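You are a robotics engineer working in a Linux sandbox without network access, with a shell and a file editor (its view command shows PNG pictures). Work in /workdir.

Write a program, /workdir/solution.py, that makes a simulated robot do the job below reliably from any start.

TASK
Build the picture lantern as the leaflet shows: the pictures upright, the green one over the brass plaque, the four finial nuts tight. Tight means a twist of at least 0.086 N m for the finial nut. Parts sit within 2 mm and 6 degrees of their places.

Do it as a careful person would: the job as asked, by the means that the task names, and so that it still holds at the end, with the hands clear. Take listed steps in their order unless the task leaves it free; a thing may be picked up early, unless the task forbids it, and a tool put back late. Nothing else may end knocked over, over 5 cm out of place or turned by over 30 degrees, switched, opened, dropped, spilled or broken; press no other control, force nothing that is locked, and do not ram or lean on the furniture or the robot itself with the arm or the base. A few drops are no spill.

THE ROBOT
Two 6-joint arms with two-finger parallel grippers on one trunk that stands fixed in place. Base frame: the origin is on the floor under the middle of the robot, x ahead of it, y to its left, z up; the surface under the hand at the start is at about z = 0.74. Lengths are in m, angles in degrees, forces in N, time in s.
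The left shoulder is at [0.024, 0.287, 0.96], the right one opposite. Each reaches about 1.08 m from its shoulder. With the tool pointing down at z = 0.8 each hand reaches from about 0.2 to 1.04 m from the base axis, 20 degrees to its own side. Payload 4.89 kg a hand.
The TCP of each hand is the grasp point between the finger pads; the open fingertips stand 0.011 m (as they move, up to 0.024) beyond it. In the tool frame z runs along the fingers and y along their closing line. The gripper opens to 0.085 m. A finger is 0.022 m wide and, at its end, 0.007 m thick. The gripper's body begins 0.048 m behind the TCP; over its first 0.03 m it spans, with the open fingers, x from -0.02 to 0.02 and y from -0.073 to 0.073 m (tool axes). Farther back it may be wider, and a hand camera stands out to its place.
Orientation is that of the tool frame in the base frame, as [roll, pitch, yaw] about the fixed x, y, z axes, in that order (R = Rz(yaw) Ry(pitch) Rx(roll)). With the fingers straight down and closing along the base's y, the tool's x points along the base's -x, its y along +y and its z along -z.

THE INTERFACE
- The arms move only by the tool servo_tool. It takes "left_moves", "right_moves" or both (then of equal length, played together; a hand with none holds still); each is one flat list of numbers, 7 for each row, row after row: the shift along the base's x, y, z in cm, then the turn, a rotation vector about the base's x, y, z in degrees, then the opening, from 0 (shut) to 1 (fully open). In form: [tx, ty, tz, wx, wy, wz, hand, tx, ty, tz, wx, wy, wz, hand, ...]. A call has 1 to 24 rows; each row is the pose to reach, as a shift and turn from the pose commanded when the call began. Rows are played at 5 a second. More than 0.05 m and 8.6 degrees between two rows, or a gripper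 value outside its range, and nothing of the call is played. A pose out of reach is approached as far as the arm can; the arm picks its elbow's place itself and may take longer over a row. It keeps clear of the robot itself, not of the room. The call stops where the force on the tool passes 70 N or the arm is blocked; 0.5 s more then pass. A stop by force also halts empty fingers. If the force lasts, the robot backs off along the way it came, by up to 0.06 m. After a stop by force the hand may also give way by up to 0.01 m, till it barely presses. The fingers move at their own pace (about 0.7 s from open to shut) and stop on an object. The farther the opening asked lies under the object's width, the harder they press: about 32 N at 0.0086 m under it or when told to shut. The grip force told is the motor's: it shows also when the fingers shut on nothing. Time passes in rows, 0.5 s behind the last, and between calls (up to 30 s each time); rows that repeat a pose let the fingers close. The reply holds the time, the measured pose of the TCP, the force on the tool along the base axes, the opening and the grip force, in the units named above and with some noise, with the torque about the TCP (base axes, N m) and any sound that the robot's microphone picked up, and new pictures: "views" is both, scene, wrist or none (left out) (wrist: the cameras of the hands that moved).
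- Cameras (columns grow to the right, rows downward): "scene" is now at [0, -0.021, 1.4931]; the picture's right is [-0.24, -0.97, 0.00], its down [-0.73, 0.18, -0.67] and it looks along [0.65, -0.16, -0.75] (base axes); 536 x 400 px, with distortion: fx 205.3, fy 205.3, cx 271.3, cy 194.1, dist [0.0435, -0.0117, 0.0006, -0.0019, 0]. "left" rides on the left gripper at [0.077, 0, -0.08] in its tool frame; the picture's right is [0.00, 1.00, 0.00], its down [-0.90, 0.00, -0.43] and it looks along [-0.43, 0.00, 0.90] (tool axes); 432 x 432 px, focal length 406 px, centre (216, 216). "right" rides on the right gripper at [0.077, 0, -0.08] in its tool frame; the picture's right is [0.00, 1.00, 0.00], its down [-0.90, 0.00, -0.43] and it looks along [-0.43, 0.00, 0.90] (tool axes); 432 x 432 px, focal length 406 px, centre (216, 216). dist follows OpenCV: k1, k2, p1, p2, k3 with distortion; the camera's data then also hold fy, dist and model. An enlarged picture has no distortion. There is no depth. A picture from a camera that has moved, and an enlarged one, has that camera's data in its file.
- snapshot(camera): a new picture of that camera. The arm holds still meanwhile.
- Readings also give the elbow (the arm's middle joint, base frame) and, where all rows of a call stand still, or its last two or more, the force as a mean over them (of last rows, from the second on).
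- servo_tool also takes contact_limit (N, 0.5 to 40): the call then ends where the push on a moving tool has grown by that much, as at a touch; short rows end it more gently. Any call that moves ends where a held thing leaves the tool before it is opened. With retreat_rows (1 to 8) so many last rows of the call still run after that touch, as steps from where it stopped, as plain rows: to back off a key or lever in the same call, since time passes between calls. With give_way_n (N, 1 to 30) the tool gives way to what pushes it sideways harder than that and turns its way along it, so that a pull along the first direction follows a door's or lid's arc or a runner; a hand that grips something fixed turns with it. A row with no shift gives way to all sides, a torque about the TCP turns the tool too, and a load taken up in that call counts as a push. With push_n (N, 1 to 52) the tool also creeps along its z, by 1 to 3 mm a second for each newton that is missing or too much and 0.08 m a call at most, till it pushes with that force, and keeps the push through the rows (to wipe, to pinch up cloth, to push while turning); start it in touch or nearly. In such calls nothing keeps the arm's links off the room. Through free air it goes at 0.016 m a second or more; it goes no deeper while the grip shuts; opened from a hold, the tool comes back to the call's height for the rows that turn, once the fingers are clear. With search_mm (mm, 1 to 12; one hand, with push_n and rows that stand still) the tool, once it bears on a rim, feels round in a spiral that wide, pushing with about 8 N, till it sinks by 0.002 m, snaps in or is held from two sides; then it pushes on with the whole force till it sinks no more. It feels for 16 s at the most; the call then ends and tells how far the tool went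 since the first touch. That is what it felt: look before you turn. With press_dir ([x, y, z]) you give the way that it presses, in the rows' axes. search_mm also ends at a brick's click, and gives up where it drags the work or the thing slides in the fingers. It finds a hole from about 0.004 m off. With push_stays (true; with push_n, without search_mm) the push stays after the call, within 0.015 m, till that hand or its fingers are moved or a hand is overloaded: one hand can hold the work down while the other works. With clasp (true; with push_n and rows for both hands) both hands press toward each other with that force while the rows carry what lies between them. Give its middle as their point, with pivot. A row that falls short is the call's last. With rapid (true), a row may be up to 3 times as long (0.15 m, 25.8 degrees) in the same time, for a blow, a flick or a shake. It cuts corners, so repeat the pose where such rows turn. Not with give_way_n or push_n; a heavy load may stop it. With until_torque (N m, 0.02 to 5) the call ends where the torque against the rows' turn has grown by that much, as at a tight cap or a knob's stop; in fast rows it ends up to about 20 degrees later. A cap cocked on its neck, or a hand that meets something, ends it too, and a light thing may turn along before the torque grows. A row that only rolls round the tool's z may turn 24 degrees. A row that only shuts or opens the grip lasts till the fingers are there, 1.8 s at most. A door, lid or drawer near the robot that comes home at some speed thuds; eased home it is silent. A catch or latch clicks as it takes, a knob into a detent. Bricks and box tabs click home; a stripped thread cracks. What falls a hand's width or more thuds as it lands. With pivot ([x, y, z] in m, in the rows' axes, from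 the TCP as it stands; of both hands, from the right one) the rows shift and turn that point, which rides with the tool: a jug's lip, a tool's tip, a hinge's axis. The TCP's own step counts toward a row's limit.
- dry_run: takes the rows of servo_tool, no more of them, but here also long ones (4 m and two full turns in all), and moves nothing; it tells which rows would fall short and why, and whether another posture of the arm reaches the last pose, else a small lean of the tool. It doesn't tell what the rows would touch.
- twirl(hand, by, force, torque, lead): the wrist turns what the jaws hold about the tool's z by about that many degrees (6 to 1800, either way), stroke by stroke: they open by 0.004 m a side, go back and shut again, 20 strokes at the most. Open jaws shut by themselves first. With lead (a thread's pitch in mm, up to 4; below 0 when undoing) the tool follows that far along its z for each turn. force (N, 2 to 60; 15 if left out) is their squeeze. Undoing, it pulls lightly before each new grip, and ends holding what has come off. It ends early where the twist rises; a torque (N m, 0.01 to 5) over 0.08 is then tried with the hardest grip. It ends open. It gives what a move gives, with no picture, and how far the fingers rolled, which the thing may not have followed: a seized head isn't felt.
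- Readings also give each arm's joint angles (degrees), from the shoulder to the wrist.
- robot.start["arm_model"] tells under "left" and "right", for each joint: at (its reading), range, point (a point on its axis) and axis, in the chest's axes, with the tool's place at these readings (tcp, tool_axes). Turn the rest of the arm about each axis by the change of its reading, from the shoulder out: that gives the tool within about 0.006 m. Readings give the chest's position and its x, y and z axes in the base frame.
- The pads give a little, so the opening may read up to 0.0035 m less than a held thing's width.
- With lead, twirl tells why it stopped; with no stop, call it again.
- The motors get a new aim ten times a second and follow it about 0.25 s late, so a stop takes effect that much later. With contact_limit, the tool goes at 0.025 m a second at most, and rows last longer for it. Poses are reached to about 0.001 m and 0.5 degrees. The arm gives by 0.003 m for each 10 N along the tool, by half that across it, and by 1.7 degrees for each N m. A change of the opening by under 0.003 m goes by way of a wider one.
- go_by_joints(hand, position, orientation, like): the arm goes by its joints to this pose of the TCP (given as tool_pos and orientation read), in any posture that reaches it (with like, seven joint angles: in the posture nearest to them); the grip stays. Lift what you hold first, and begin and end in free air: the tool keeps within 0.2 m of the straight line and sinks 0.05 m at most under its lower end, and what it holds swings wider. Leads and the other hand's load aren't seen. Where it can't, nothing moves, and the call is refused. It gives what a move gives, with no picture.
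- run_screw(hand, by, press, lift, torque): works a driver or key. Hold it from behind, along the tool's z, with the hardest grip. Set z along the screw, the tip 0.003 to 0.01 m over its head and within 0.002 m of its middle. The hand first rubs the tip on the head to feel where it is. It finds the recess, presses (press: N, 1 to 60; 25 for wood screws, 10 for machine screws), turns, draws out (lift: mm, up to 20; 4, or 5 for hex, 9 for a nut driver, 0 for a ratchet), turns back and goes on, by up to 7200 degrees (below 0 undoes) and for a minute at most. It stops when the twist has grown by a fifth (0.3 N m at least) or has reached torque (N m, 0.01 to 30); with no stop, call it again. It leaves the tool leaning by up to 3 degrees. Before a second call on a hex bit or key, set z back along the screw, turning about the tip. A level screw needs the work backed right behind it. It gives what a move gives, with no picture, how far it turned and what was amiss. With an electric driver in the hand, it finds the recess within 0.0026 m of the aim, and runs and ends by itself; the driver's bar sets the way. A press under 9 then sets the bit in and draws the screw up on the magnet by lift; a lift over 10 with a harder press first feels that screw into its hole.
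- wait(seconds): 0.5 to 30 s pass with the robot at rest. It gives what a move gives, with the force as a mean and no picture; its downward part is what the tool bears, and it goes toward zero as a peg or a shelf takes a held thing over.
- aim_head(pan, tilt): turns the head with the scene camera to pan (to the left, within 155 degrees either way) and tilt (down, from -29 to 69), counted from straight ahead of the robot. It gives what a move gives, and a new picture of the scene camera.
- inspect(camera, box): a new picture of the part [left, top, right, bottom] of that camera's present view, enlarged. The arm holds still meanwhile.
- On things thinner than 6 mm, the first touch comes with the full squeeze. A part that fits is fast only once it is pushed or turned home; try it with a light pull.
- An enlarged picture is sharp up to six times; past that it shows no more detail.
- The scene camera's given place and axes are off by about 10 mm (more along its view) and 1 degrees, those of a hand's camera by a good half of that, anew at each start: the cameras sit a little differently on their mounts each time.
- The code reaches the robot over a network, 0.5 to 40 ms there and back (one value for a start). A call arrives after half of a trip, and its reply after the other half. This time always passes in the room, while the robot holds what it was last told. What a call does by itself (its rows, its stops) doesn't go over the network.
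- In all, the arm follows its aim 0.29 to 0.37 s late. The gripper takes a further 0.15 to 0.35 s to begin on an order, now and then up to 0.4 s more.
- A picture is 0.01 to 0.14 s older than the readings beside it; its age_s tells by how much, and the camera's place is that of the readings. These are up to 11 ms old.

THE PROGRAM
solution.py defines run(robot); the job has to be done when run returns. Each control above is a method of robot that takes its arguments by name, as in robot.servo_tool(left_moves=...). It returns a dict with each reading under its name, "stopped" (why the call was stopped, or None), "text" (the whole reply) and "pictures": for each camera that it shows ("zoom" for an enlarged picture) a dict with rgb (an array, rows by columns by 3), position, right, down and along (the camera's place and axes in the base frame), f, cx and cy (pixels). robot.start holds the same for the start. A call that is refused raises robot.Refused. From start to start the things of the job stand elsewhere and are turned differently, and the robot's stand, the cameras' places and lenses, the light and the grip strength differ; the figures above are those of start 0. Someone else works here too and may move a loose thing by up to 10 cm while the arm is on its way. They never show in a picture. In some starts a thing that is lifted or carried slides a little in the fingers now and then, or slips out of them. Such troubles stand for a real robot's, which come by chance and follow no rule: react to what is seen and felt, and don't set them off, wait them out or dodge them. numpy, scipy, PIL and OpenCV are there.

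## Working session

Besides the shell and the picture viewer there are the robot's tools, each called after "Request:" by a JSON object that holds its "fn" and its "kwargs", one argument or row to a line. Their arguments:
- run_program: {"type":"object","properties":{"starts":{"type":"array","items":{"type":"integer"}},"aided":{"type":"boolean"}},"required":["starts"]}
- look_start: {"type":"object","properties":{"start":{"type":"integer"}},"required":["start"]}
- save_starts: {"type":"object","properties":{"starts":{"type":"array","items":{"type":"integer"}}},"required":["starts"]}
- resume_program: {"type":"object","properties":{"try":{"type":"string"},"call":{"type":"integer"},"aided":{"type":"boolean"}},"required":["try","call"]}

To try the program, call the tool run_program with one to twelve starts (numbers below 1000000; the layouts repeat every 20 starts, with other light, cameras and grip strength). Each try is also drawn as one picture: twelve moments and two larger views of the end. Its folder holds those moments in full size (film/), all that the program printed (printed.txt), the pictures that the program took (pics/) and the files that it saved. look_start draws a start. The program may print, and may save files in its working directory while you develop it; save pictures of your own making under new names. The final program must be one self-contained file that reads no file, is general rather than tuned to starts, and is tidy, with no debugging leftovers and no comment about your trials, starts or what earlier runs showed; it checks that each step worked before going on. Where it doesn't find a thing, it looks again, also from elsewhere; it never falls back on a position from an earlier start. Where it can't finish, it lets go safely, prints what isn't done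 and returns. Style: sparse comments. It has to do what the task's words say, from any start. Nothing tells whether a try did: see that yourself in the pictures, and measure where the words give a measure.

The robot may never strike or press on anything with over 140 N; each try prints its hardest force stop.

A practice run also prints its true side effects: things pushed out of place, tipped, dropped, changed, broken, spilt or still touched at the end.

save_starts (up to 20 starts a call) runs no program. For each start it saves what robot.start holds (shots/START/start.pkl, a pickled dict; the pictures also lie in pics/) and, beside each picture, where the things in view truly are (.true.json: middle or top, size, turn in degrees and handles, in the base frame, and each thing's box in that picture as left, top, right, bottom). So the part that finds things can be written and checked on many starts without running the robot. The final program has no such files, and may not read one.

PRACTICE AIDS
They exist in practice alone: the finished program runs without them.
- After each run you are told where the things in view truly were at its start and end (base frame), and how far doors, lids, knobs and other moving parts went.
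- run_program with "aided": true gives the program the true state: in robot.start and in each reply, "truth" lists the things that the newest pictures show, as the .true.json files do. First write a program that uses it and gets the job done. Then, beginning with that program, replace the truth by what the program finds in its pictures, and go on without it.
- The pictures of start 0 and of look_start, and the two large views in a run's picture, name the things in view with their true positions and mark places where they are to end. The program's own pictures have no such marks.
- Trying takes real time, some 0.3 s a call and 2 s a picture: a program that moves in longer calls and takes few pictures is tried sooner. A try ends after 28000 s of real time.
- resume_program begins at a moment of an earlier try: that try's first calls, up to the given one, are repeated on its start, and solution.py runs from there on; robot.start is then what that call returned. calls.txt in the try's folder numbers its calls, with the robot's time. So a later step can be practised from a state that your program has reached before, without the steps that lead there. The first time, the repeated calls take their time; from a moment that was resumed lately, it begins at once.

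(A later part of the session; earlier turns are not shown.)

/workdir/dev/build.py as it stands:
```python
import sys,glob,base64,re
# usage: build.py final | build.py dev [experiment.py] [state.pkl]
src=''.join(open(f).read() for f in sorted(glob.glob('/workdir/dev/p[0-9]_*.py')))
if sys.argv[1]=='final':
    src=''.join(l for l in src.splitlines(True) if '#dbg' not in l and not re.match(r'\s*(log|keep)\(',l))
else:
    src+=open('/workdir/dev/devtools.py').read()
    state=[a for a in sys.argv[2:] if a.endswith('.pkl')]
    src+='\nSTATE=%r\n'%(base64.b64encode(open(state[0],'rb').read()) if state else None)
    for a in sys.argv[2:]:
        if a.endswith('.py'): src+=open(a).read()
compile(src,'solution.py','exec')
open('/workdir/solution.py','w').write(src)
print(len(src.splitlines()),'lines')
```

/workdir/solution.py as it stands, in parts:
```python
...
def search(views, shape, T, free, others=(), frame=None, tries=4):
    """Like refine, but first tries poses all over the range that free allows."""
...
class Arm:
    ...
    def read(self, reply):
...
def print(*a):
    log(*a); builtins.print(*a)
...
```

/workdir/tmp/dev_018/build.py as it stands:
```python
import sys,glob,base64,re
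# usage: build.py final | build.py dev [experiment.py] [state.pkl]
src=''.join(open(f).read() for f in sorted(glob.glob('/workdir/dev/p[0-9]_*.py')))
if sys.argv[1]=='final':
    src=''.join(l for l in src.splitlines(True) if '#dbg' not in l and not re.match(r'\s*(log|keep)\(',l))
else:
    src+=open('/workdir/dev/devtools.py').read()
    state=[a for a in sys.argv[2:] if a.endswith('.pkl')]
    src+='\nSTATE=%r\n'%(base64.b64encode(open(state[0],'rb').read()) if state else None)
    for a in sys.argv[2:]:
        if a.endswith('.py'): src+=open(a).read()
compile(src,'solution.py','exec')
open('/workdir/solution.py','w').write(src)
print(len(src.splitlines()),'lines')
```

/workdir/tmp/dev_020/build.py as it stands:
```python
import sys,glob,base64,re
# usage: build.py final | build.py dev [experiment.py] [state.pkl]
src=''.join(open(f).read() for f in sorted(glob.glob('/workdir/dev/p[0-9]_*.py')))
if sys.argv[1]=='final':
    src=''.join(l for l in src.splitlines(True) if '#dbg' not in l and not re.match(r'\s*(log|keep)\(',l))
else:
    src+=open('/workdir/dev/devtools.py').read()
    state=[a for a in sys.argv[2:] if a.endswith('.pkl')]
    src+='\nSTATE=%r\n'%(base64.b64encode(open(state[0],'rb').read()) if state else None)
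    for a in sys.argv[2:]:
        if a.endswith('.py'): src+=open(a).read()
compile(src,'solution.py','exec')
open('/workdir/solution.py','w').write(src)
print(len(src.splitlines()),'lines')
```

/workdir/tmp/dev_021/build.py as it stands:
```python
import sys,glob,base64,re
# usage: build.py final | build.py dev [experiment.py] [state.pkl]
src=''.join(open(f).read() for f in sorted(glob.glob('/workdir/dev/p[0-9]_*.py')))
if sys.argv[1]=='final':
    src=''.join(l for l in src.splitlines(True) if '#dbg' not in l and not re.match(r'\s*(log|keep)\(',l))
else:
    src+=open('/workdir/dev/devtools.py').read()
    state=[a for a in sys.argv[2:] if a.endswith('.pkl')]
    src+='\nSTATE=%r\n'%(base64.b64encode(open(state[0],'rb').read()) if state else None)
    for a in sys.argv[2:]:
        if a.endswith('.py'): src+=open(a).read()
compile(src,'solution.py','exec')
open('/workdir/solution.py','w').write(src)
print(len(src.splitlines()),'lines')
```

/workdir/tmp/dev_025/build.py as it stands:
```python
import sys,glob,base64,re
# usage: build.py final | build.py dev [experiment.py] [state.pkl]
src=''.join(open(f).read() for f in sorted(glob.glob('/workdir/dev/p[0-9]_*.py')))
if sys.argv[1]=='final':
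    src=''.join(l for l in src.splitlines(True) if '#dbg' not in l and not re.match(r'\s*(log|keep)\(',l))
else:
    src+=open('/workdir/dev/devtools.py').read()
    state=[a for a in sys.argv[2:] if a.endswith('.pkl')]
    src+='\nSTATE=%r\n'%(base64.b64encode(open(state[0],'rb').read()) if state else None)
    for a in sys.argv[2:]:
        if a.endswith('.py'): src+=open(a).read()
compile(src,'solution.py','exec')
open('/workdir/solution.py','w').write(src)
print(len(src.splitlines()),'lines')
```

```bash
cd /workdir && sed -n 431,850p dev/p5_job.py
```

```text
    def plans(self, part, goal, places, holds):
        """The ways to take the part to one of the places."""
        kind = KINDS[part.kind]
        arms = [arm for arm in self.arms if not arm.load]
        obstacles = self.obstacles(part)
        giver = [apply(T, shape.frame) for arm in self.arms if arm.load for shape, T in hand_of(arm, True)]
        source = standing(part.T[:3, 3], yaw_of(part.T)) if tilt_of(part.T) < 5 else part.T
        for yaw, (lean, higher) in product(range(0, 360, kind.period or 15), holds):
            hold = top_hold(part.kind, yaw, lean, higher)
            grasp = source @ hold
            room = self.room(grasp, kind.width, np.vstack(giver or [obstacles]))
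            if room < 0.001:
                continue
            for place, spin in product(places, range(0, 360, kind.period or 90)):
                seat = place @ turn('z', spin - (0 if kind.period else yaw))
                home = self.base @ seat @ hold
                ends = [(source, hold), (self.base @ seat, hold)] + [(self.base @ seat, top_hold('nut', yaw))] * (part.kind == 'nut')
                high = [shift(z=max(0, self.cruising_height() - T[2, 3])) @ T @ tool for T, tool in ends]
                spares = [min(map(arm.spare_reach, high)) for arm in arms]
                snug = self.room(home, kind.width, obstacles, 10) if max(spares) > -0.005 else 0
                cost = max(0, 0.006 - snug) * 1000 + abs(heading(home)) / 100 + higher / 3
                for arm, spare in zip(arms, spares):
                    if snug > 0.0005 and spare > -0.005:
                        across = max(0, arm.side * (self.base - part.T)[1, 3])
                        yield Plan(cost + self.price(grasp, room, spare) + 8 * across, arm, part, goal, hold, seat)

    def free_places(self, part):
        """Roomy places on the table that both hands reach, in the base's frame."""
        spots = np.array(list(product(np.arange(0.40, 0.63, 0.02), np.arange(-0.26, 0.27, 0.02))))
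        merit = np.minimum(cdist(spots, self.obstacles(part)[:, :2]).min(1), 0.13) - 0.1 * cdist(spots, [part.T[:2, 3]])[:, 0]
        places = []
        for _ in range(3):
            places.append(spots[np.argmax(merit)])
            merit[cdist(spots, places[-1:])[:, 0] < 0.08] = -1
        return [inv(self.base) @ shift(x, y, self.table) for x, y in places]

    def choose(self, goals, parts):
        """The cheapest plan for the goal that is hardest to serve, or else for moving a part to where it can be taken."""
        kind = goals[0].kind
        plain = [(0, 0), (14, 0)] if kind in ('post', 'panel') else [(0, 0)]
        awkward = list(product((0, 14, -14, 28, -28), (0, 6) if kind in ('nut', 'light') else (0,)))
        for holds in (plain, awkward):
            best = [cheapest(plan for part in parts for plan in self.plans(part, goal, [goal.T], holds)) for goal in goals]
            if any(best):
                return max(filter(None, best), key=lambda plan: plan.cost)
        if kind != 'panel':
            return cheapest(plan for part in parts for plan in self.plans(part, None, self.free_places(part), awkward))
        return None

    def side_plans(self, part):
        """The ways to pick up a fallen part; one with a seat only lays it down there, in the open."""
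        obstacles, place = self.obstacles(part), self.base @ self.free_places(part)[0]
        _, half, length = part.shape.corners.max(0)
        twins = [part] + [Thing(part.kind, part.colour, upended(part.shape, part.T))] * (part.kind in ('post', 'tube'))
        for twin, (hold, cost, passable) in product(twins, side_holds(part.kind) if part.kind != 'roof' else []):
            grasp = twin.T @ hold
            room = self.room(grasp, width_in(part.kind, hold), obstacles)
            lying = turn('x', np.copysign(90, -hold[1, 2])) @ shift(z=-length / 2)
            seat = None if passable else inv(self.base) @ standing(place[:3, 3] + half * UP, -heading(lying @ hold)) @ lying
            for arm in self.arms if room > 0.001 else ():
                spare = min(arm.spare_reach(T) for T in (grasp, shift(z=self.cruising_height() + 0.06 - grasp[2, 3]) @ grasp))
                if spare > -0.005:
                    yield Plan(cost + self.price(grasp, room, spare) - 2 * arm.side * grasp[1, 3], arm, twin, None, hold, seat)

    # ------------------------------------------------------------ fetching a part

    def spot(self, arm, part, slack):
        """The part's pose as the hand's own camera sees it."""
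        points = around(part.shape, part.T, slack * MM + 0.004)
        views, others = [arm.look(points)], self.surroundings(part) + [(self.lantern(), self.base)] + hand_of(arm)
        if arm.other.load:
            views, others = views + [arm.other.look(points)], others + hand_of(arm.other)
            free, frame = freedom(4, 4, 4, 3, 3, 3), pose(part.middle)
        elif tilt_of(part.T) > 5:
            free, frame = freedom(slack, slack, 0.2, 0.3, 0.3, slack), pose(part.middle)
        else:
            lean = {'panel': (2.5, 0), 'post': (1, 1)}.get(part.kind, (0, 0))
            free, frame = freedom(slack, slack, 0.2, *lean, slack * 0.6 * bool(KINDS[part.kind].period)), part.T
        fit = search(views, part.shape, part.T, free, others, frame)
        for view in views: keep('spot ' + part.kind, view, items=[(part.kind, fit.T)], others=others)  #dbg
        log('   spot', part, fmt(inv(part.T) @ fit.T), round(fit.score, 2), fit.count)
        if fit.score < 0.35 and not self.on_lantern(part):
            raise Lost(part)
        return fit.T if fit.score > 0.35 else part.T

    def fetch(self, plan):
        """Takes the part up, or over from the other hand."""
        arm, part, giver = plan.arm, plan.part, plan.arm.other.load and plan.arm.other
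        width, grasp = width_in(part.kind, plan.hold) * MM, part.T @ plan.hold
        way = -grasp[:3, 2] if giver else unit(UP - grasp[2, 1] * grasp[:3, 1])
        extent = apply(inv(plan.hold), part.shape.corners) @ grasp[:3, :3].T @ way
        self.things = [thing for thing in self.things if not np.allclose(thing.middle, part.middle)]
        self.tried.append(grasp)
        arm.opening = width + 0.014
        self.travel(arm, pose(max(0.07, 0.13 + extent.min(), extent.max() + 0.04) * way) @ grasp)
        part.T = self.spot(arm, part, 2 if self.on_lantern(part) else 7)
        grasp = part.T @ plan.hold
        above = pose((extent.max() + 0.03) * way) @ grasp
        if not self.travel(arm, above, contact_limit=6):
            raise Lost(part)
        self.settle(arm, above, np.zeros(3), 0.0006)
        if not arm.play(path(arm.aim, grasp, 0.005, ease=False) + [grasp], contact_limit=6, give_way_n=8):
            raise Lost(part)
        if not giver:
            self.spot(arm, part, 1.5)
        origin = self.base @ self.free_places(part)[0] @ turn('z', -yaw_of(plan.hold @ DOWN)) if giver else part.T
        load = Load(part, inv(arm.tool) @ part.T, width, origin)
        if part.kind == 'nut' and any(gap(self.base @ goal.T @ shift(z=0.004), part.T)[0] < 0.006 for goal in STEPS[-1]):
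            self.unscrew(arm)
        arm.grip(0)
        arm.load = load
        log('   gripped', arm.width, arm.force, fmt(inv(grasp) @ arm.tool))
        if arm.holds() and giver:
            self.let_go(giver, -giver.aim[:3, 2], 0.07)
        elif arm.holds():
            self.rise(arm, 0.03, way)
        if not arm.holds():
            raise Lost(part)

    def drag(self, part):
        """Slides a part that no hand can take toward the open, with the shut fingertips on top of it."""
        obstacles, points = self.obstacles(part), apply(part.T, part.shape.frame)
        top = part.middle + part.shape.corners[:, 1].max() * UP
        choices = []
        for arm, yaw, lean, along in product(self.arms, range(-120, 121, 15), (0, 20, -20), (0, -0.25, 0.25)):
            tool = pointing(top + 2 * along * (part.middle - part.T[:3, 3]), yaw, lean) @ shift(z=-fingertip(0) * MM)
            room, spare = self.room(tool, 0, obstacles, 2), arm.spare_reach(shift(z=0.16) @ tool)
            if room > 0.002 and spare > 0:
                choices.append(Plan(self.price(tool, room, spare) + 4 * abs(along), arm, part, None, tool, None))
        if not choices or abs(tilt_of(part.T) - 90) > 30 or points[:, 2].min() > self.table + 0.005:
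            return
        arm, tool = cheapest(choices).arm, cheapest(choices).hold
        way = max(np.c_[circle(1), np.zeros(32)], key=lambda way: sum(cdist(points + d * way, obstacles).min() for d in (0.01, 0.02, 0.04, 0.06)))
        log('DRAG', part, arm.name, 'heading %.0f tilt %.0f' % (heading(tool), 180 - tilt_of(tool)), way, 'call', self.robot.n)
        self.tried.append(tool)
        arm.opening = 0.0
        if self.travel(arm, shift(z=0.15) @ tool) and self.touch_down(arm, tool[2, 3]):
            arm.play(path(arm.aim, pose(0.06 * way) @ arm.aim, 0.004, ease=False), push_n=3, press_dir=[0, 0, -1], contact_limit=12)
            log('   dragged', fmt(inv(tool) @ arm.tool), arm.force)
            arm.aim = arm.tool

    def hold_out(self, goals, parts):
        """Picks up a fallen part by its sides and holds it out; gives the other hand's plan for it."""
        plan = cheapest(plan for part in parts for plan in self.side_plans(part))
        if plan is None:
            for part in parts[:1]:
                self.drag(part)
            raise Lost(goals[0])
        arm, part = plan.arm, plan.part
        log('SIDE', part, arm.name, 'cost %.2f' % plan.cost, 'heading %.0f tilt %.0f' % (heading(part.T @ plan.hold), 180 - tilt_of(part.T @ plan.hold)), 'hold', fmt(plan.hold), 'call', self.robot.n)
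        self.station(arm.other)
        self.fetch(plan)
        if plan.seat is not None:
            self.set_down(arm, self.base @ plan.seat)
            raise Lost(part)
        slant = pose(np.add(MEETING, self.table * UP)) @ turn('x', arm.side * (180 - tilt_of(plan.hold)) / 2) @ shift(z=-plan.hold[2, 3])
        self.travel(arm, max((slant @ turn('z', k) @ plan.hold for k in (0, 180)), key=tilt_of))
        part.T = arm.tool @ arm.load.held
        plan = arm.holds() and self.choose(goals, [part])
        if not plan:
            raise Lost(part)
        return plan

    def carry(self, arm, place):
        """Brings the load over that place, at cruising height; False if it has left the hand."""
        hover = shift(z=max(0, self.cruising_height() - place[2, 3])) @ place @ inv(arm.load.held)
        self.travel(arm, hover)
        return arm.holds()

    def let_go(self, arm, way=UP, distance=0.03):
        arm.grip(max(arm.width, arm.load.width if arm.load else 0) + 0.01)
        arm.load = None
        self.rise(arm, distance, way)

    def set_down(self, arm, place):
        part, held = arm.load[:2]
        if self.carry(arm, place):
            self.touch_down(arm, (place @ inv(held))[2, 3])
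            part.T = pose((*(arm.tool @ held)[:2, 3], place[2, 3]), place[:3, :3])
            self.things.append(part)
        self.let_go(arm)

    def empty_hands(self):
        for arm in sorted(self.arms, key=Arm.holds):
            if arm.holds():
                self.set_down(arm, arm.load.origin)
            elif arm.load or arm.opening < FULL_OPENING:
                self.let_go(arm, -arm.aim[:3, 2], 0.05)

    # ------------------------------------------------------------ fitting a part

    def sight_lantern(self, arm, views, hiding):
        """The base's pose for the arm's own view; the other view is shifted to agree with it."""
        lantern = self.lantern()
        fits = []
        for view in views:
            others = hiding + hand_of(arm, view.arm is not arm)
            near, far = freedom(4, 4, 0.5, 0.1, 0.1, 2), freedom(12, 12, 0.5, 0.1, 0.1, 10)
            fit = search_outward([view], lantern, self.base, near, far, 0.6, others)
            built = [(goal.shape, fit.T @ goal.T) for goal in self.built]
            fine = refine([view], SHAPES['base'], fit.T, freedom(0.3, 0.3, 0.2, 0.03, 0.03, 0.3), others + built)
            fits.append(Fit(fine.T, fit.score, fit.count))
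            log('   base by', view.arm.name, fmt(inv(self.base) @ fit.T), round(fit.score, 2), fit.count, 'fine', fmt(inv(fit.T) @ fine.T), round(fine.score, 2), fine.count)
        own, other = (fit.score > 0.4 and fit.count > 60 for fit in fits)
        if not (own or other):
            return None
        base = fits[0 if own else 1].T
        if own and other:
            views[1].reported = base @ inv(fits[1].T) @ views[1].reported
        self.base = standing((*base[:2, 3], self.table), yaw_of(base))
        return base

    def sight(self, arm):
        """Measures with both hands' cameras how the load sits in the hand; gives the base's pose."""
        part, held = arm.load[:2]
        T = arm.tool @ held
        points = np.vstack([around(SHAPES['base'], self.base, 0.004), around(part.shape, T, 0.004)])
        views = [arm.look(points), arm.other.look(points)]
        T = views[0].tool @ held
        base = self.sight_lantern(arm, views, [(part.shape, T)])
        if base is None:
            return None
        others = [(self.lantern(), base)] + hand_of(arm)
        spin = 8 if part.kind == 'roof' else 1.5
        tilt = (0.1, 0.2) if part.kind == 'nut' else (1, 4)
        near, far = freedom(2.5, 0.7, 4, *tilt, spin), freedom(10, 0.7, 15, tilt[0], 18, spin)
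        fit = search_outward(views, part.shape, T, near, far, 0.74, others, views[0].tool @ shift(z=0.012))
        log('   held change', fmt(inv(T) @ fit.T), round(fit.score, 2), fit.count)
        for view in views: keep('sight ' + part.kind, view, items=[(part.kind, fit.T), ('base', base)], others=others)  #dbg
        if fit.score > 0.4:
            arm.load = arm.load._replace(held=inv(views[0].tool) @ fit.T)
        return base

    def follow_lantern(self, arm):
        """Finds the lantern again without emptying that hand."""
        self.travel(arm, shift(z=0.05) @ arm.aim)
        views = [arm.look(), arm.other.look()]
        hiding = hand_of(arm) + ([(arm.load.part.shape, arm.tool @ arm.load.held)] if arm.load else [])
        for stop in TOURS[0] + TOURS[1]:
            if self.find_lantern(Survey(views, self.table, self.surroundings() + hiding)):
                return
            if not arm.other.crowds(self.overlook(arm.other, *stop)):
                self.station(arm.other, stop)
                views.append(arm.other.look())
        raise Trouble('the base was not found again')

    def wiggle(self, arm):
        square = [(1, 0), (1, 1), (0, 1), (-1, 1), (-1, 0), (-1, -1), (0, -1), (1, -1), (1, 0), (0, 0), (0, 0)]
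        arm.play([shift(x * MM, y * MM) @ arm.aim for x, y in square], push_n=2, press_dir=[0, 0, -1])
        arm.aim = arm.tool

    def insert(self, arm, seat):
        """Lowers the load to its seat; gives how far above that it stays."""
        part, held = arm.load[:2]
        kind = KINDS[part.kind]
        home = seat @ inv(held)
        floor, lift = home[2, 3], self.table + kind.entry * MM - seat[2, 3]
        start = shift(z=lift + 0.005) @ home
        if arm.aim[2, 3] > start[2, 3] + 0.03 and not arm.go(shift(z=0.005) @ start, contact_limit=6):
            return arm.tool[2, 3] - floor
        self.settle(arm, start, held[:3, 3], kind.aim * MM, seat[:3, 1] if part.kind == 'panel' else None)
        for _ in range(4):
            for height, step in ((lift - 0.005, 0.001), (0.009, 0.003), (-0.006, 0.001)):
                if not self.lower(arm, floor + height, step):
                    break
            stuck = arm.tool[2, 3] - floor
            log('   touch', fmt(inv(seat) @ arm.tool @ held), arm.force)
            deep = NUT_RESTS if part.kind == 'nut' else 0.001
            if stuck < (-0.004 if part.kind == 'post' else deep) or not arm.holds():
                break
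            self.wiggle(arm)
            log('   wiggled', fmt(inv(seat) @ arm.tool @ held), arm.force)
            if not deep < arm.tool[2, 3] - floor < stuck - 0.0008:
                break
        return arm.tool[2, 3] - floor

    def fit_in(self, plan):
        """Brings the part to its seat and keeps hold of it; False if it has left the hand."""
        arm, kind = plan.arm, KINDS[plan.part.kind]
        blocked = 0
        for attempt in range(6):
            if not self.carry(arm, self.base @ plan.seat):
                return False
            self.watch(arm.other, self.base @ plan.seat @ plan.hold)
            base = self.sight(arm)
            if base is None:
                self.follow_lantern(arm)
                continue
            seat = base @ plan.seat
            if not kind.period:
                seat = seat @ turn('z', yaw_of(arm.tool @ arm.load.held) - yaw_of(seat))
            high = self.insert(arm, seat)
            if not arm.holds() or kind.stops[0] < high / MM < kind.stops[1] + 0.4 * attempt:
                return arm.holds()
            log('!! not seated', high)
            depth = self.table + kind.entry * MM - (arm.tool @ arm.load.held)[2, 3]
            self.rise(arm, max(0, depth) + 0.005)
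            blocked += depth < -0.004
            if blocked > 1:
                break
        raise Lost(plan.part)

    def screw(self, arm):
        """Runs the nut in the hand down until the twist is reached, then snugs it slowly; False if it never gets tight."""
        square = pointing((arm.tool @ arm.load.held)[:3, 3] + KINDS['nut'].grip * MM * UP, heading(arm.aim))
        distance, angle = gap(square, arm.tool)
        if distance > 0.004 or angle > 1.5:
            arm.grip(arm.width + 0.01)
            arm.go(square, step=0.005)
            self.settle(arm, square, np.zeros(3), 0.0004)
        for _ in range(5):
            arm.twirl(1800, NUT_TORQUE)
            if arm.stopped:
                break
        if 'torque asked' not in (arm.stopped or ''):
            return False
        arm.grip(0)
        arm.play([arm.aim @ turn('z', 0.75 * k) for k in range(1, 15)], until_torque=SNUG_TORQUE)
        log('   snug', arm.stopped, arm.torque)
        return True

    def unscrew(self, arm):
        for _ in range(3):
            arm.twirl(-1800, 2 * NUT_TORQUE)
            if arm.width < KINDS['nut'].width * MM + 0.002:
                return
        raise Trouble('a nut is stuck on its rod')

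    def check(self, arm, goal):
        """The part's pose in the frame of its seat, if it is seen near there."""
        error, start = None, heading(arm.aim)
        for more in (0, 40, -40):
            self.face(arm, apply(self.base, (0, 0, 0.09)), 0.3, start + more, 15)
            self.watch(arm.other, arm.aim)
            points = np.vstack([around(SHAPES['base'], self.base, 0.004), around(goal.shape, self.base @ goal.T, 0.01)])
            views = [arm.look(points), arm.other.look(points)]
            base = self.sight_lantern(arm, views, [(goal.shape, self.base @ goal.T)])
            if base is None:
                self.follow_lantern(arm)
                continue
            others = [(self.lantern(), base)] + hand_of(arm)
            fit = search(views, goal.shape, base @ goal.T @ shift(z=0.002), freedom(1.5, 1.5, 4, 1, 1, 2), others)
            if fit.score < 0.6:
                perched = search(views, goal.shape, base @ goal.T @ shift(z=0.01), freedom(8, 8, 8, 6, 6, 10), others)
                log('   perched', fmt(inv(base @ goal.T) @ perched.T), round(perched.score, 2), perched.count)
                fit = perched if perched.score > max(0.6, fit.score + 0.1) else fit
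            for view in views: keep('check ' + goal.kind, view, items=[(goal.kind, fit.T)], others=others)  #dbg
            log('   placed', fmt(inv(base @ goal.T) @ fit.T), round(fit.score, 2), fit.count)
            if fit.score > 0.53:
                error = inv(base @ goal.T) @ fit.T
                if np.linalg.norm(error[:3, 3]) < SEATED:
                    break
        return error

    def review(self, arm, goal, fast):
        """Counts the goal as built, or notes its part as one to be fitted again; False if none is seen there."""
        error = self.check(arm, goal)
        if error is not None and fast and np.linalg.norm(error[:3, 3]) < SEATED:
            self.built.append(goal)
            self.tried.clear()
        elif error is not None:
            log('!! sits badly')
            self.things.append(Thing(goal.kind, goal.colour, self.base @ goal.T @ error))
        return error is not None

    def carry_out(self, goals):
        """One attempt at one of these goals."""
        parts = self.parts(goals[0])
        parts = [part for part in parts if self.on_lantern(part)] or parts
        plan = self.choose(goals, parts) or self.hold_out(goals, parts)
        arm, part, goal = plan.arm, plan.part, plan.goal
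        log('PLAN', part, 'RELAY' * (goal is None), arm.name, 'cost %.2f' % plan.cost, 'headings %.0f %.0f' % (heading(part.T @ plan.hold), heading(self.base @ plan.seat @ plan.hold)), 'lean %.0f' % (180 - tilt_of(plan.hold)), 'call', self.robot.n, self.robot.last['time_s'])
        if not arm.other.load:
            self.watch(arm.other, self.base @ plan.seat @ plan.hold)
        self.fetch(plan)
        if goal is None:
            return self.set_down(arm, self.base @ plan.seat)
        fitted = self.fit_in(plan)
        fast = part.kind != 'nut' or (fitted and self.screw(arm))
        self.let_go(arm)
        if np.linalg.norm((arm.tool - self.base @ plan.seat)[:2, 3]) > 0.04 or not self.review(arm, goal, fast):
            raise Lost(part)

    def build(self):
        self.get_ready()
        save(self, 'ready')  #dbg
        for step in STEPS:
            for _ in range(3 * len(step) + 6):
                goals = [goal for goal in step if goal not in self.built]
                if not goals:
                    break
                try:
                    self.carry_out(goals)
                    save(self, 'built%d' % len(self.built))  #dbg
                except Lost as lost:
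                    log('!! LOST', lost, 'call', self.robot.n); report_truth(self)
                    self.empty_hands()
                    self.look_for(goals)
                    save(self, 'lost%d' % self.robot.n)  #dbg
            if any(goal not in self.built for goal in step):
                raise Trouble(f'the {step[0]} could not be put in its place')


def run(robot):
    robot = Spy(robot)  #dbg
    job = Job(robot)
    resume(job)  #dbg
    try:
        job.build()
    except (Trouble, robot.Refused) as trouble:
        print(f'Stopped: {trouble}.')
        job.empty_hands()
    job.withdraw()
    report_truth(job)  #dbg
    if job.wanted():
        print('Not done:', ', '.join(map(str, job.wanted())))
```

```bash
cd /workdir && cat dev/devtools.py dev/e_slip2.py; ls runs | tail -40; cat tmp/sum.py
```

```text
import pickle, base64, builtins, time, re
np.set_printoptions(precision=3, suppress=True, linewidth=200)
_log = open('log.txt', 'w')
def log(*a):
    builtins.print(*a, file=_log, flush=True)
def print(*a):
    log(*a); builtins.print(*a)
class Spy:
    """Counts calls and keeps the truth."""
    def __init__(self, robot, n=0):
        self._r = robot; self.start = robot.start; self.Refused = robot.Refused; self.n = n; self.last = robot.start
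        self.truth = robot.start.get('truth'); self.verbose = False
    def __getattr__(self, name):
        f = getattr(self._r, name)
        def g(**k):
            self.n += 1
            try: r = f(**k)
            except self.Refused as e:
                log('!! REFUSED', self.n, name, e); raise
            if 'time_s' in r: self.last = r
            if r.get('truth'): self.truth = r['truth']
            extra = r.get('text', '').split('head pan')[-1].split('\n')[1:]
            extra = [e for e in extra if e.strip() and 'joints allow' not in e and 'truth' not in e[:8]]
            if extra and name not in ('inspect', 'snapshot'): log('   [%d] %s: %s' % (self.n, name, ' | '.join(extra).replace('the force on the tool changed by as much as was asked; the commanded pose now lies on the row\'s line, as far along as the tool got', 'touch')[:600]))
            return r
        return g
TRUE = {'lantern base':'base','battery tea light':'light','diffuser tube':'tube','corner post':'post','lantern roof':'roof','finial nut':'nut','peg board':'board','panel rack':'rack','summer panel':'yellow panel','winter panel':'blue panel','spring panel':'green panel','autumn panel':'orange panel'}
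def true_pose(t):
    T = standing((t['centre'][0], t['centre'][1], t['foot_top_z'][0]), t['yaw'])
    return T @ shift(y=0.001) if t['name'] == 'lantern base' else T
_views = open('views.pkl', 'wb')
def keep(tag, view, **k):
    k['others'] = [(o.solids, T) for o, T in k.get('others', ())]
    pickle.dump(dict(tag=tag, rgb=view.rgb.astype(np.uint8), f=view.f, centre=view.centre, reported=view.reported, mount=view.mount, tool=view.tool, arm=view.arm.name, width=view.arm.width, n=view.arm.robot.n, **k), _views); _views.flush()
def fmt(T):
    return '%s mm %s deg' % (np.round(T[:3, 3] * 1000, 2), np.round(Rotation.from_matrix(T[:3, :3]).as_euler('xyz', degrees=True), 2))
def report_stock(job):
    log('STOCK', len(job.things), 'base', fmt(job.base), '; '.join('%s %.2f %s%s' % (t, getattr(t, 'score', 0), np.round(t.T[:2, 3], 3), ' tilt %.0f' % tilt_of(t.T) if tilt_of(t.T) > 5 else '') for t in job.things))
def report_truth(job):
    if job.robot.start.get('truth') is None: return
    job.robot.snapshot(camera='scene')
    log('TRUTH', '; '.join('%s %s y%.0f t%.0f' % (TRUE.get(t['name'], t['name']), t['centre'], t['yaw'], t['tilt']) for t in job.robot.truth))
GOALS = [g for step in STEPS for g in step]
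def save(job, tag):
    pickle.dump(dict(n=job.robot.n, base=job.base, table=job.table, mounts=[a.mount for a in job.arms], openings=[a.opening for a in job.arms],
                     built=[GOALS.index(g) for g in job.built], things=[(t.kind, t.colour, t.T, getattr(t, 'score', 0)) for t in job.things]), open('state_%s.pkl' % tag, 'wb'))
    log('== saved', tag, 'at call', job.robot.n, 'time', job.robot.last['time_s'])
def resume(job):
    if STATE is None: return
    s = pickle.loads(base64.b64decode(STATE))
    job.robot.n, job.base, job.table, job.built = s['n'], s['base'], s['table'], [GOALS[i] for i in s['built']]
    for a, m, o in zip(job.arms, s['mounts'], s['openings']): a.mount, a.opening = m, o
    job.things = []
    for kind, colour, T, score in s['things']: job.things.append(Thing(kind, colour, T)); job.things[-1].score = score
    job.get_ready = lambda: None

import warnings; warnings.simplefilter('ignore')
_carry = Job.carry
def carry(self, arm, place):
    if not hasattr(self, 'drops'):
        self.rng = np.random.default_rng(int(abs(self.robot.start['left_tool_pos'][0] * 1e4)) + int(self.robot.start['pictures']['scene']['rgb'].sum()))
        self.drops = [int(self.rng.choice([0, 1, 10, 2, 3])), int(self.rng.integers(4, 10)), int(self.rng.integers(9, 15))]
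        log('DROPS', self.drops)
    k = len(self.built)
    if k in self.drops and arm.aim[2, 3] < self.table + 0.14:
        self.drops.remove(k)
        part = arm.load.part
        hover = shift(z=max(0, self.cruising_height() - place[2, 3])) @ place @ inv(arm.load.held)
        top = shift(z=hover[2, 3] - arm.aim[2, 3]) @ arm.aim
        f = self.rng.uniform(0, 0.85)
        self.travel(arm, between(top, hover, [f])[0])
        arm.opening = arm.width + 0.008
        self.travel(arm, hover); self.robot.wait(seconds=1); arm.grip(0)
        log('!! DROP', part, round(f, 2), 'call', self.robot.n)
    return _carry(self, arm, place)
Job.carry = carry
021_start128
021_start129
021_start130
021_start131
022_start132
022_start133
022_start134
022_start135
023_start135
024_start136
024_start137
024_start138
024_start139
025_start140
025_start141
025_start142
025_start143
026_start144
026_start145
026_start146
026_start147
026_start148
026_start149
026_start150
026_start151
027_start147
028_start147
029_start147
030_start152
030_start153
030_start154
030_start155
030_start156
030_start157
031_start158
031_start159
031_start160
031_start161
031_start162
031_start163
import glob,re,sys,pickle
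import numpy as np
for d in sorted(glob.glob('runs/%s*'%sys.argv[1])):
    t=open(d+'/log.txt').read()
    print('==',d[5:])
    for l in t.splitlines():
        if l.startswith('!!') or l.startswith(('SIDE','DRAG')) or 'RELAY' in l: print('  ',l[:170])
    P=[(np.array(m.group(1).split(),float),np.array(m.group(2).split(),float),float(m.group(3))) for m in re.finditer(r'placed \[(.*?)\] mm \[(.*?)\] deg ([\d.]+)',t)]
    sp=[float(m.group(1)) for m in re.finditer(r'spot .*deg ([\d.]+)',t)]
    hs=[float(m.group(1)) for m in re.finditer(r'held change .*deg ([\d.]+)',t)]
    print('   checks',len(P),'max mm %.2f'%max(np.linalg.norm(p[0]) for p in P),'max deg %.1f'%max(np.abs(p[1]).max() for p in P),'min score',min(p[2] for p in P),'spot',sorted(sp)[:3],'held',sorted(hs)[:2],'wiggles',t.count('wiggled'))
    y=[]
    for k in ['ready']+['built%d'%i for i in range(1,16)]:
        try: B=pickle.load(open(d+'/state_%s.pkl'%k,'rb'))['base']
        except: continue
        y.append((B[0,3]*1000,B[1,3]*1000,np.degrees(np.arctan2(B[1,0],B[0,0]))))
    y=np.array(y); print('   dyaw',' '.join('%.1f'%v for v in (np.diff(y[:,2])+180)%360-180),'| moved %.1f'%np.linalg.norm(y[-1,:2]-y[0,:2]))
```

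```bash
cd /workdir && cat dev/lib.py | head -60; for s in 158 162; do echo == $s; grep -n "DROP\|LOST\|TRUTH\|gripped\|examine\|SIDE\|PLAN blue\|saved lost" runs/031_start$s/log.txt | cut -c1-520 | grep -A14 "DROP blue" | head -24; done
```

```text
import glob,pickle,sys,time
for _f in sorted(glob.glob('/workdir/dev/p[0-9]_*.py')): exec(compile(open(_f).read(),_f,'exec'))
np.set_printoptions(precision=3,suppress=True,linewidth=170)
def overlay(view,items,scale=2,reach=0,others=()):
    im=cv2.resize(view.rgb.astype(np.uint8),None,fx=scale,fy=scale,interpolation=cv2.INTER_CUBIC)
    for sh,T in items:
        P,px,n=visible_edges(view,sh,T,others)
        for p in px: cv2.circle(im,tuple(np.round(((p+0.5)*scale-0.5)*16).astype(int)),12,(0,255,0),-1,cv2.LINE_AA,4)
    return im
def tile(ims,out='/workdir/tmp/a.png',cols=2):
    h=max(i.shape[0] for i in ims);w=max(i.shape[1] for i in ims)
    I=[np.pad(i,((0,h-i.shape[0]),(0,w-i.shape[1]),(0,0))) for i in ims]
    while len(I)%cols: I.append(I[0]*0)
    cv2.imwrite(out,np.vstack([np.hstack(I[i:i+cols]) for i in range(0,len(I),cols)])[:,:,::-1])
def load_views(path):
    out=[]
    f=open(path,'rb'); D=[]
    while True:
        try: d=pickle.load(f)
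        except EOFError: break
        D+=d if isinstance(d,list) else [d]
    for d in D:
        v=View(dict(rgb=d['rgb'],f=d['f'],cx=d['centre'][0]+.5,cy=d['centre'][1]+.5,right=d['reported'][:3,0],down=d['reported'][:3,1],along=d['reported'][:3,2],position=d['reported'][:3,3]),d['mount'])
        v.tool=d['tool']; v.d=d; v.tag=d['tag']; out.append(v)
        v.others=[]
        for so,T in d.get('others',()):
            sh=Shape(); sh.solids=so; v.others.append((sh,T))
        v.items=[(SHAPES[k],T) for k,T in d.get('items',())]
    return out
def fmt(T):
    return '%s mm %s deg' % (np.round(T[:3, 3] * 1000, 2), np.round(Rotation.from_matrix(T[:3, :3]).as_euler('xyz', degrees=True), 2))

def show(V,cols=4,scale=1,marks=True):
    ims=[]
    for v in V:
        im=overlay(v,v.items if marks else [],scale,others=v.others); cv2.putText(im,v.tag,(5,15),0,0.5,(255,255,0),1); ims.append(im)
    tile(ims,cols=cols)
def last(): return sorted(glob.glob('/workdir/runs/*'))[-1]
== 158
123:!! DROP blue panel 0.06 call 204
136:!! LOST blue panel call 216
137:TRUTH base [0.602, -0.049, 0.799] y10 t0; light [0.602, -0.049, 0.774] y-151 t0; tube [0.603, -0.048, 0.79] y51 t0; post [0.556, -0.015, 0.8] y-80 t0; post [0.635, -0.002, 0.8] y-170 t0; post [0.569, -0.095, 0.8] y-170 t0; post [0.648, -0.081, 0.8] y-80 t0; green panel [0.766, 0.135, 0.786] y-2 t4; yellow panel [0.769, 0.24, 0.786] y-2 t2; orange panel [0.764, 0.085, 0.786] y-2 t2; blue panel [0.747, 0.151, 0.784] y-2 t20; roof [0.463, -0.301, 0.76] y-176 t0; nut [0.694, 0.157, 0.752] y110 t0; nut [0.561, 0.049
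140:   examine blue panel tilt 6 [0.764 0.137 0.784] 0.52 -> 0.52 [747.06 165.3  745.23] mm [-20.01   0.06 178.47] deg
141:== saved lost246 at call 246 time 466.8
142:PLAN blue panel  left cost 10.29 headings -2 -80 lean 0 call 246 466.8
146:   gripped 0.0088 [-0.04  1.19  7.78] [-0.83  2.26 -3.77] mm [ 0.47 -0.01 -0.02] deg
147:!! LOST blue panel call 254
148:TRUTH base [0.602, -0.049, 0.799] y10 t0; tube [0.603, -0.048, 0.79] y51 t0; post [0.556, -0.015, 0.8] y-80 t0; post [0.635, -0.002, 0.8] y-170 t0; post [0.569, -0.095, 0.8] y-170 t0; post [0.648, -0.081, 0.8] y-80 t0; green panel [0.763, 0.145, 0.794] y-4 t17; yellow panel [0.78, 0.253, 0.786] y-2 t4; orange panel [0.782, 0.097, 0.786] y-2 t4; blue panel [0.744, 0.155, 0.788] y-2 t19; roof [0.463, -0.301, 0.76] y-176 t0; nut [0.694, 0.157, 0.752] y110 t0; nut [0.561, 0.049, 0.752] y-170 t0; nut [0.526, 0.327, 
151:   examine blue panel tilt 167 [0.749 0.153 0.802] 0.48 -> 0.42 [749.08 163.31 744.98] mm [-10.81   0.31 178.48] deg
152:== saved lost283 at call 283 time 550.6
153:PLAN blue panel  left cost 4.87 headings -1 -80 lean 0 call 283 550.6
157:   gripped 0.0088 [-0.14 -0.02  0.8 ] [-0.29 -0.19 -0.58] mm [ 0.11 -0.13 -0.11] deg
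158:!! LOST blue panel call 291
159:TRUTH base [0.602, -0.049, 0.799] y10 t0; tube [0.603, -0.048, 0.79] y51 t0; post [0.556, -0.015, 0.8] y-80 t0; post [0.635, -0.002, 0.8] y-170 t0; post [0.569, -0.095, 0.8] y-170 t0; post [0.648, -0.081, 0.8] y-80 t0; green panel [0.77, 0.15, 0.788] y-1 t6; yellow panel [0.777, 0.259, 0.786] y-1 t4; orange panel [0.783, 0.102, 0.786] y-1 t2; blue panel [0.748, 0.159, 0.787] y-1 t12; roof [0.463, -0.301, 0.76] y-176 t0; nut [0.694, 0.157, 0.752] y110 t0; nut [0.561, 0.049, 0.752] y-170 t0; nut [0.526, 0.327, 0.
== 162
266:!! DROP blue panel 0.01 call 430
279:!! LOST blue panel call 442
280:TRUTH base [0.79, 0.009, 0.799] y-130 t0; tube [0.791, 0.008, 0.79] y-177 t0; post [0.786, 0.065, 0.8] y-130 t0; post [0.795, -0.048, 0.8] y49 t0; post [0.846, 0.013, 0.8] y50 t0; post [0.734, 0.004, 0.8] y-131 t0; green panel [0.83, 0.283, 0.786] y18 t4; yellow panel [0.798, 0.383, 0.786] y18 t2; orange panel [0.845, 0.235, 0.786] y18 t2; blue panel [0.816, 0.295, 0.785] y15 t19; roof [0.705, -0.194, 0.76] y-91 t0; nut [0.514, -0.066, 0.752] y15 t0; nut [0.633, 0.191, 0.752] y-111 t0; nut [0.651, 0.26, 0.752] 
283:   examine blue panel tilt 161 [0.816 0.295 0.787] 0.62 -> 0.5 [813.07 307.58 744.76] mm [18.52 -0.06 15.02] deg
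284:== saved lost471 at call 471 time 940.0
285:PLAN blue panel  left cost 8.92 headings 15 -41 lean 0 call 471 940.0
289:   gripped 0.0087 [0.9  0.46 5.59] [-1.34  1.19 -3.64] mm [ 0.31 -0.11 -0.3 ] deg
290:!! LOST blue panel call 480
291:TRUTH base [0.79, 0.009, 0.799] y-130 t0; tube [0.791, 0.008, 0.79] y-177 t0; post [0.786, 0.065, 0.8] y-130 t0; post [0.795, -0.048, 0.8] y49 t0; post [0.846, 0.013, 0.8] y50 t0; post [0.734, 0.004, 0.8] y-131 t0; green panel [0.829, 0.292, 0.792] y15 t12; yellow panel [0.8, 0.4, 0.786] y16 t0; orange panel [0.841, 0.249, 0.786] y16 t0; blue panel [0.817, 0.298, 0.789] y16 t18; roof [0.705, -0.194, 0.76] y-91 t0; nut [0.514, -0.066, 0.752] y15 t0; nut [0.633, 0.191, 0.752] y-111 t0; nut [0.651, 0.26, 0.752] y3
294:   examine blue panel tilt 11 [0.821 0.298 0.792] 0.47 -> 0.47 [828.34 296.68 744.7 ] mm [ 4.41 -0.02 15.57] deg
295:== saved lost509 at call 509 time 1025.0
296:PLAN blue panel  left cost 3.47 headings 16 -41 lean 0 call 509 1025.0
300:   gripped 0.0083 [-0.63  2.12  1.18] [-0.27  0.33 -0.69] mm [-0.18  0.11 -0.07] deg
301:!! LOST blue panel call 517
302:TRUTH base [0.79, 0.009, 0.799] y-130 t0; tube [0.791, 0.008, 0.79] y-177 t0; post [0.786, 0.065, 0.8] y-130 t0; post [0.795, -0.048, 0.8] y49 t0; post [0.846, 0.013, 0.8] y50 t0; post [0.734, 0.004, 0.8] y-131 t0; green panel [0.83, 0.291, 0.787] y16 t3; yellow panel [0.802, 0.392, 0.786] y16 t0; orange panel [0.843, 0.244, 0.786] y16 t4; blue panel [0.822, 0.296, 0.786] y15 t9; roof [0.705, -0.194, 0.76] y-91 t0; nut [0.514, -0.066, 0.752] y15 t0; nut [0.633, 0.191, 0.752] y-111 t0; nut [0.651, 0.26, 0.752] y
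```

```bash
cd /workdir && ls runs | awk -F_ '{print $1}' | uniq -c | tr '\n' ' '; echo; for d in runs/*; do if [ -f $d/log.txt ] && grep -q "held thing\|left the\|leaves the\|thud" $d/log.txt && ! grep -q "DROP\|SLIP\|FAULT" $d/log.txt; then echo "== $d"; grep -n -B3 -A1 "held thing\|left the\|leaves the" $d/log.txt | cut -c1-230 | head -12; fi; done | head -120
```

```text
      1 002       1 003       1 004       1 005       1 006       1 007       1 008       1 009       1 010       1 011       1 012       1 013       1 014       1 015       1 016      10 017       4 018       1 019      12 020       8 021       4 022       1 023       4 024       4 025       8 026       1 027       1 028       1 029       6 030       6 031 
== runs/020_start110
40-   settle [0.37] miss [-0.371 -0.046 -0.222] angle 0.16
41-   spot tube [ 0.19 -0.01  0.1 ] mm [ 0.  0. -0.] deg 0.55 512 share 0.83
42-   gripped 0.0459 [-0.03 -0.02  0.02] [-0.47  0.06 -0.12] mm [-0.    0.1  -0.12] deg
43:   [81] servo_tool: heard: thud | stopped in row 10 (left hand): the held thing left the tool; the commanded pose is now the measured one
44:!! travel left stopped in row 10 (left hand): the held thing left the tool; the commanded pose is now the measured one [-10.49   2.64  -0.22] mm [-0.   -0.2   1.28] deg to [696.67  -6.51 932.8 ] mm [ 180.     -0.1  -164.72] deg
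45-!! LOST tube call 81
== runs/030_start156
87-   settle [0.23] miss [-0.22  -0.077 -0.784] angle 0.33
88-   spot post [ 0.39  0.69 -0.06] mm [ 0.57  0.01 -0.11] deg 0.75 395
89-   gripped 0.0181 [0.1  0.02 0.12] [-0.08  0.08  0.3 ] mm [-0.01  0.25 -0.2 ] deg
90:   [153] servo_tool: heard: thud | stopped in row 11 (right hand): the held thing left the tool; the commanded pose is now the measured one
91:!! travel right stopped in row 11 (right hand): the held thing left the tool; the commanded pose is now the measured one [-102.12 -120.66   -0.09] mm [ -0.09   0.49 -69.06] deg to [581.41 169.29 960.39] mm [179.89   0.25 158.04
92-!! LOST post call 155
== runs/030_start157
227-   settle [0.5] miss [-0.384 -0.314  0.425] angle 0.34
228-   spot nut [0.43 0.07 0.05] mm [ 0. -0. -0.] deg 0.6 220
229-   gripped 0.0179 [0.17 0.03 0.09] [0.01 0.02 0.32] mm [0.1  0.1  0.19] deg
230:   [328] servo_tool: heard: thud | stopped in row 13 (left hand): the held thing left the tool; the commanded pose is now the measured one
231:!! travel left stopped in row 13 (left hand): the held thing left the tool; the commanded pose is now the measured one [ 62.52 147.21   0.28] mm [ -0.3    0.17 -14.81] deg to [704.94  39.08 929.44] mm [-179.9     0.    148.59]
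232-!! LOST nut call 330
```

```bash
cd /workdir && cp -r dev tmp/dev_031 && python3 dev/build.py final && (python3 -m pyflakes solution.py 2>&1 | head); python3 - <<'E'
import ast,re,collections
src=open('/workdir/solution.py').read()
t=ast.parse(src)
words=collections.Counter(re.findall(r'[A-Za-z_]\w*',src))
print('once:',[w for w,c in words.items() if c==1 and (w.isupper() or re.search(r'def %s\b|class %s\b|self\.%s\b'%(w,w,w),src))])
# unused locals / args
for f in ast.walk(t):
    if isinstance(f,ast.FunctionDef):
        st={n.id for n in ast.walk(f) if isinstance(n,ast.Name) and isinstance(n.ctx,ast.Store)}|{a.arg for a in f.args.args}
        ld={n.id for n in ast.walk(f) if isinstance(n,ast.Name) and isinstance(n.ctx,ast.Load)}
        u=st-ld-{'_','self'}
        if u: print(f.name,u)
sto={n.attr for n in ast.walk(t) if isinstance(n,ast.Attribute) and isinstance(n.ctx,ast.Store)}
ld={n.attr for n in ast.walk(t) if isinstance(n,ast.Attribute) and isinstance(n.ctx,ast.Load)}
print('attr never read',sto-ld)
print('longest',sorted(map(len,src.splitlines()))[-12:])
E
grep -n "\.score" solution.py | grep -v "fit\.score\|wider\.\|upright\.\|perched\." ; grep -n "Thing(.*score" solution.py; grep -n "#" solution.py
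```

```text
1697 lines
python3.13: No module named pyflakes
once: ['INTER_LINEAR', 'BORDER_REPLICATE', 'CV_32F', 'MORPH_ELLIPSE', '__str__', 'INTER_NEAREST', 'run']
take {'mask'}
attr never read set()
longest [133, 133, 133, 134, 134, 135, 136, 136, 137, 139, 144, 146]
520:        self.kind, self.colour, self.T, self.score = kind, colour, T, score
640:                found.append(Thing(kind, colour, fit.T, fit.score))
709:        found = [Thing(holder, 'grey', fit.T, fit.score)]
1269:            self.things.append(Thing(part.kind, part.colour, survey.tidy(part.kind, fit.T), fit.score))
18:# ---------------------------------------------------------------- poses (4 x 4 matrices)
79:# ---------------------------------------------------------------- shapes of the parts (built in mm)
271:# ---------------------------------------------------------------- pictures and edge fitting
497:# ---------------------------------------------------------------- finding things by colour and outline
735:# ---------------------------------------------------------------- one arm
745:# A part in a hand: its pose in the tool's frame, its width between the fingers and where it may be put back.
898:# ---------------------------------------------------------------- the job
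900:# In mm: width between the fingers, TCP above the part's foot, height at which it meets the lantern, how exactly it
901:# has to be aimed, and how far over its seat it may seem to stop. Period: the turn after which it looks the same.
912:# The leaflet's steps, in the frame of the base, whose plaque faces -y.
927:# Camera places over an arm's own side of the table (x, y, lean), and views of the base (heading, lean, distance).
935:# A seat is given in the base's frame; a plan without a goal only sets the part down there.
1027:    # ------------------------------------------------------------ getting about
1117:    # ------------------------------------------------------------ finding out where things are
1294:    # ------------------------------------------------------------ choosing how to carry a part
1371:    # ------------------------------------------------------------ fetching a part
1490:    # ------------------------------------------------------------ fitting a part
```

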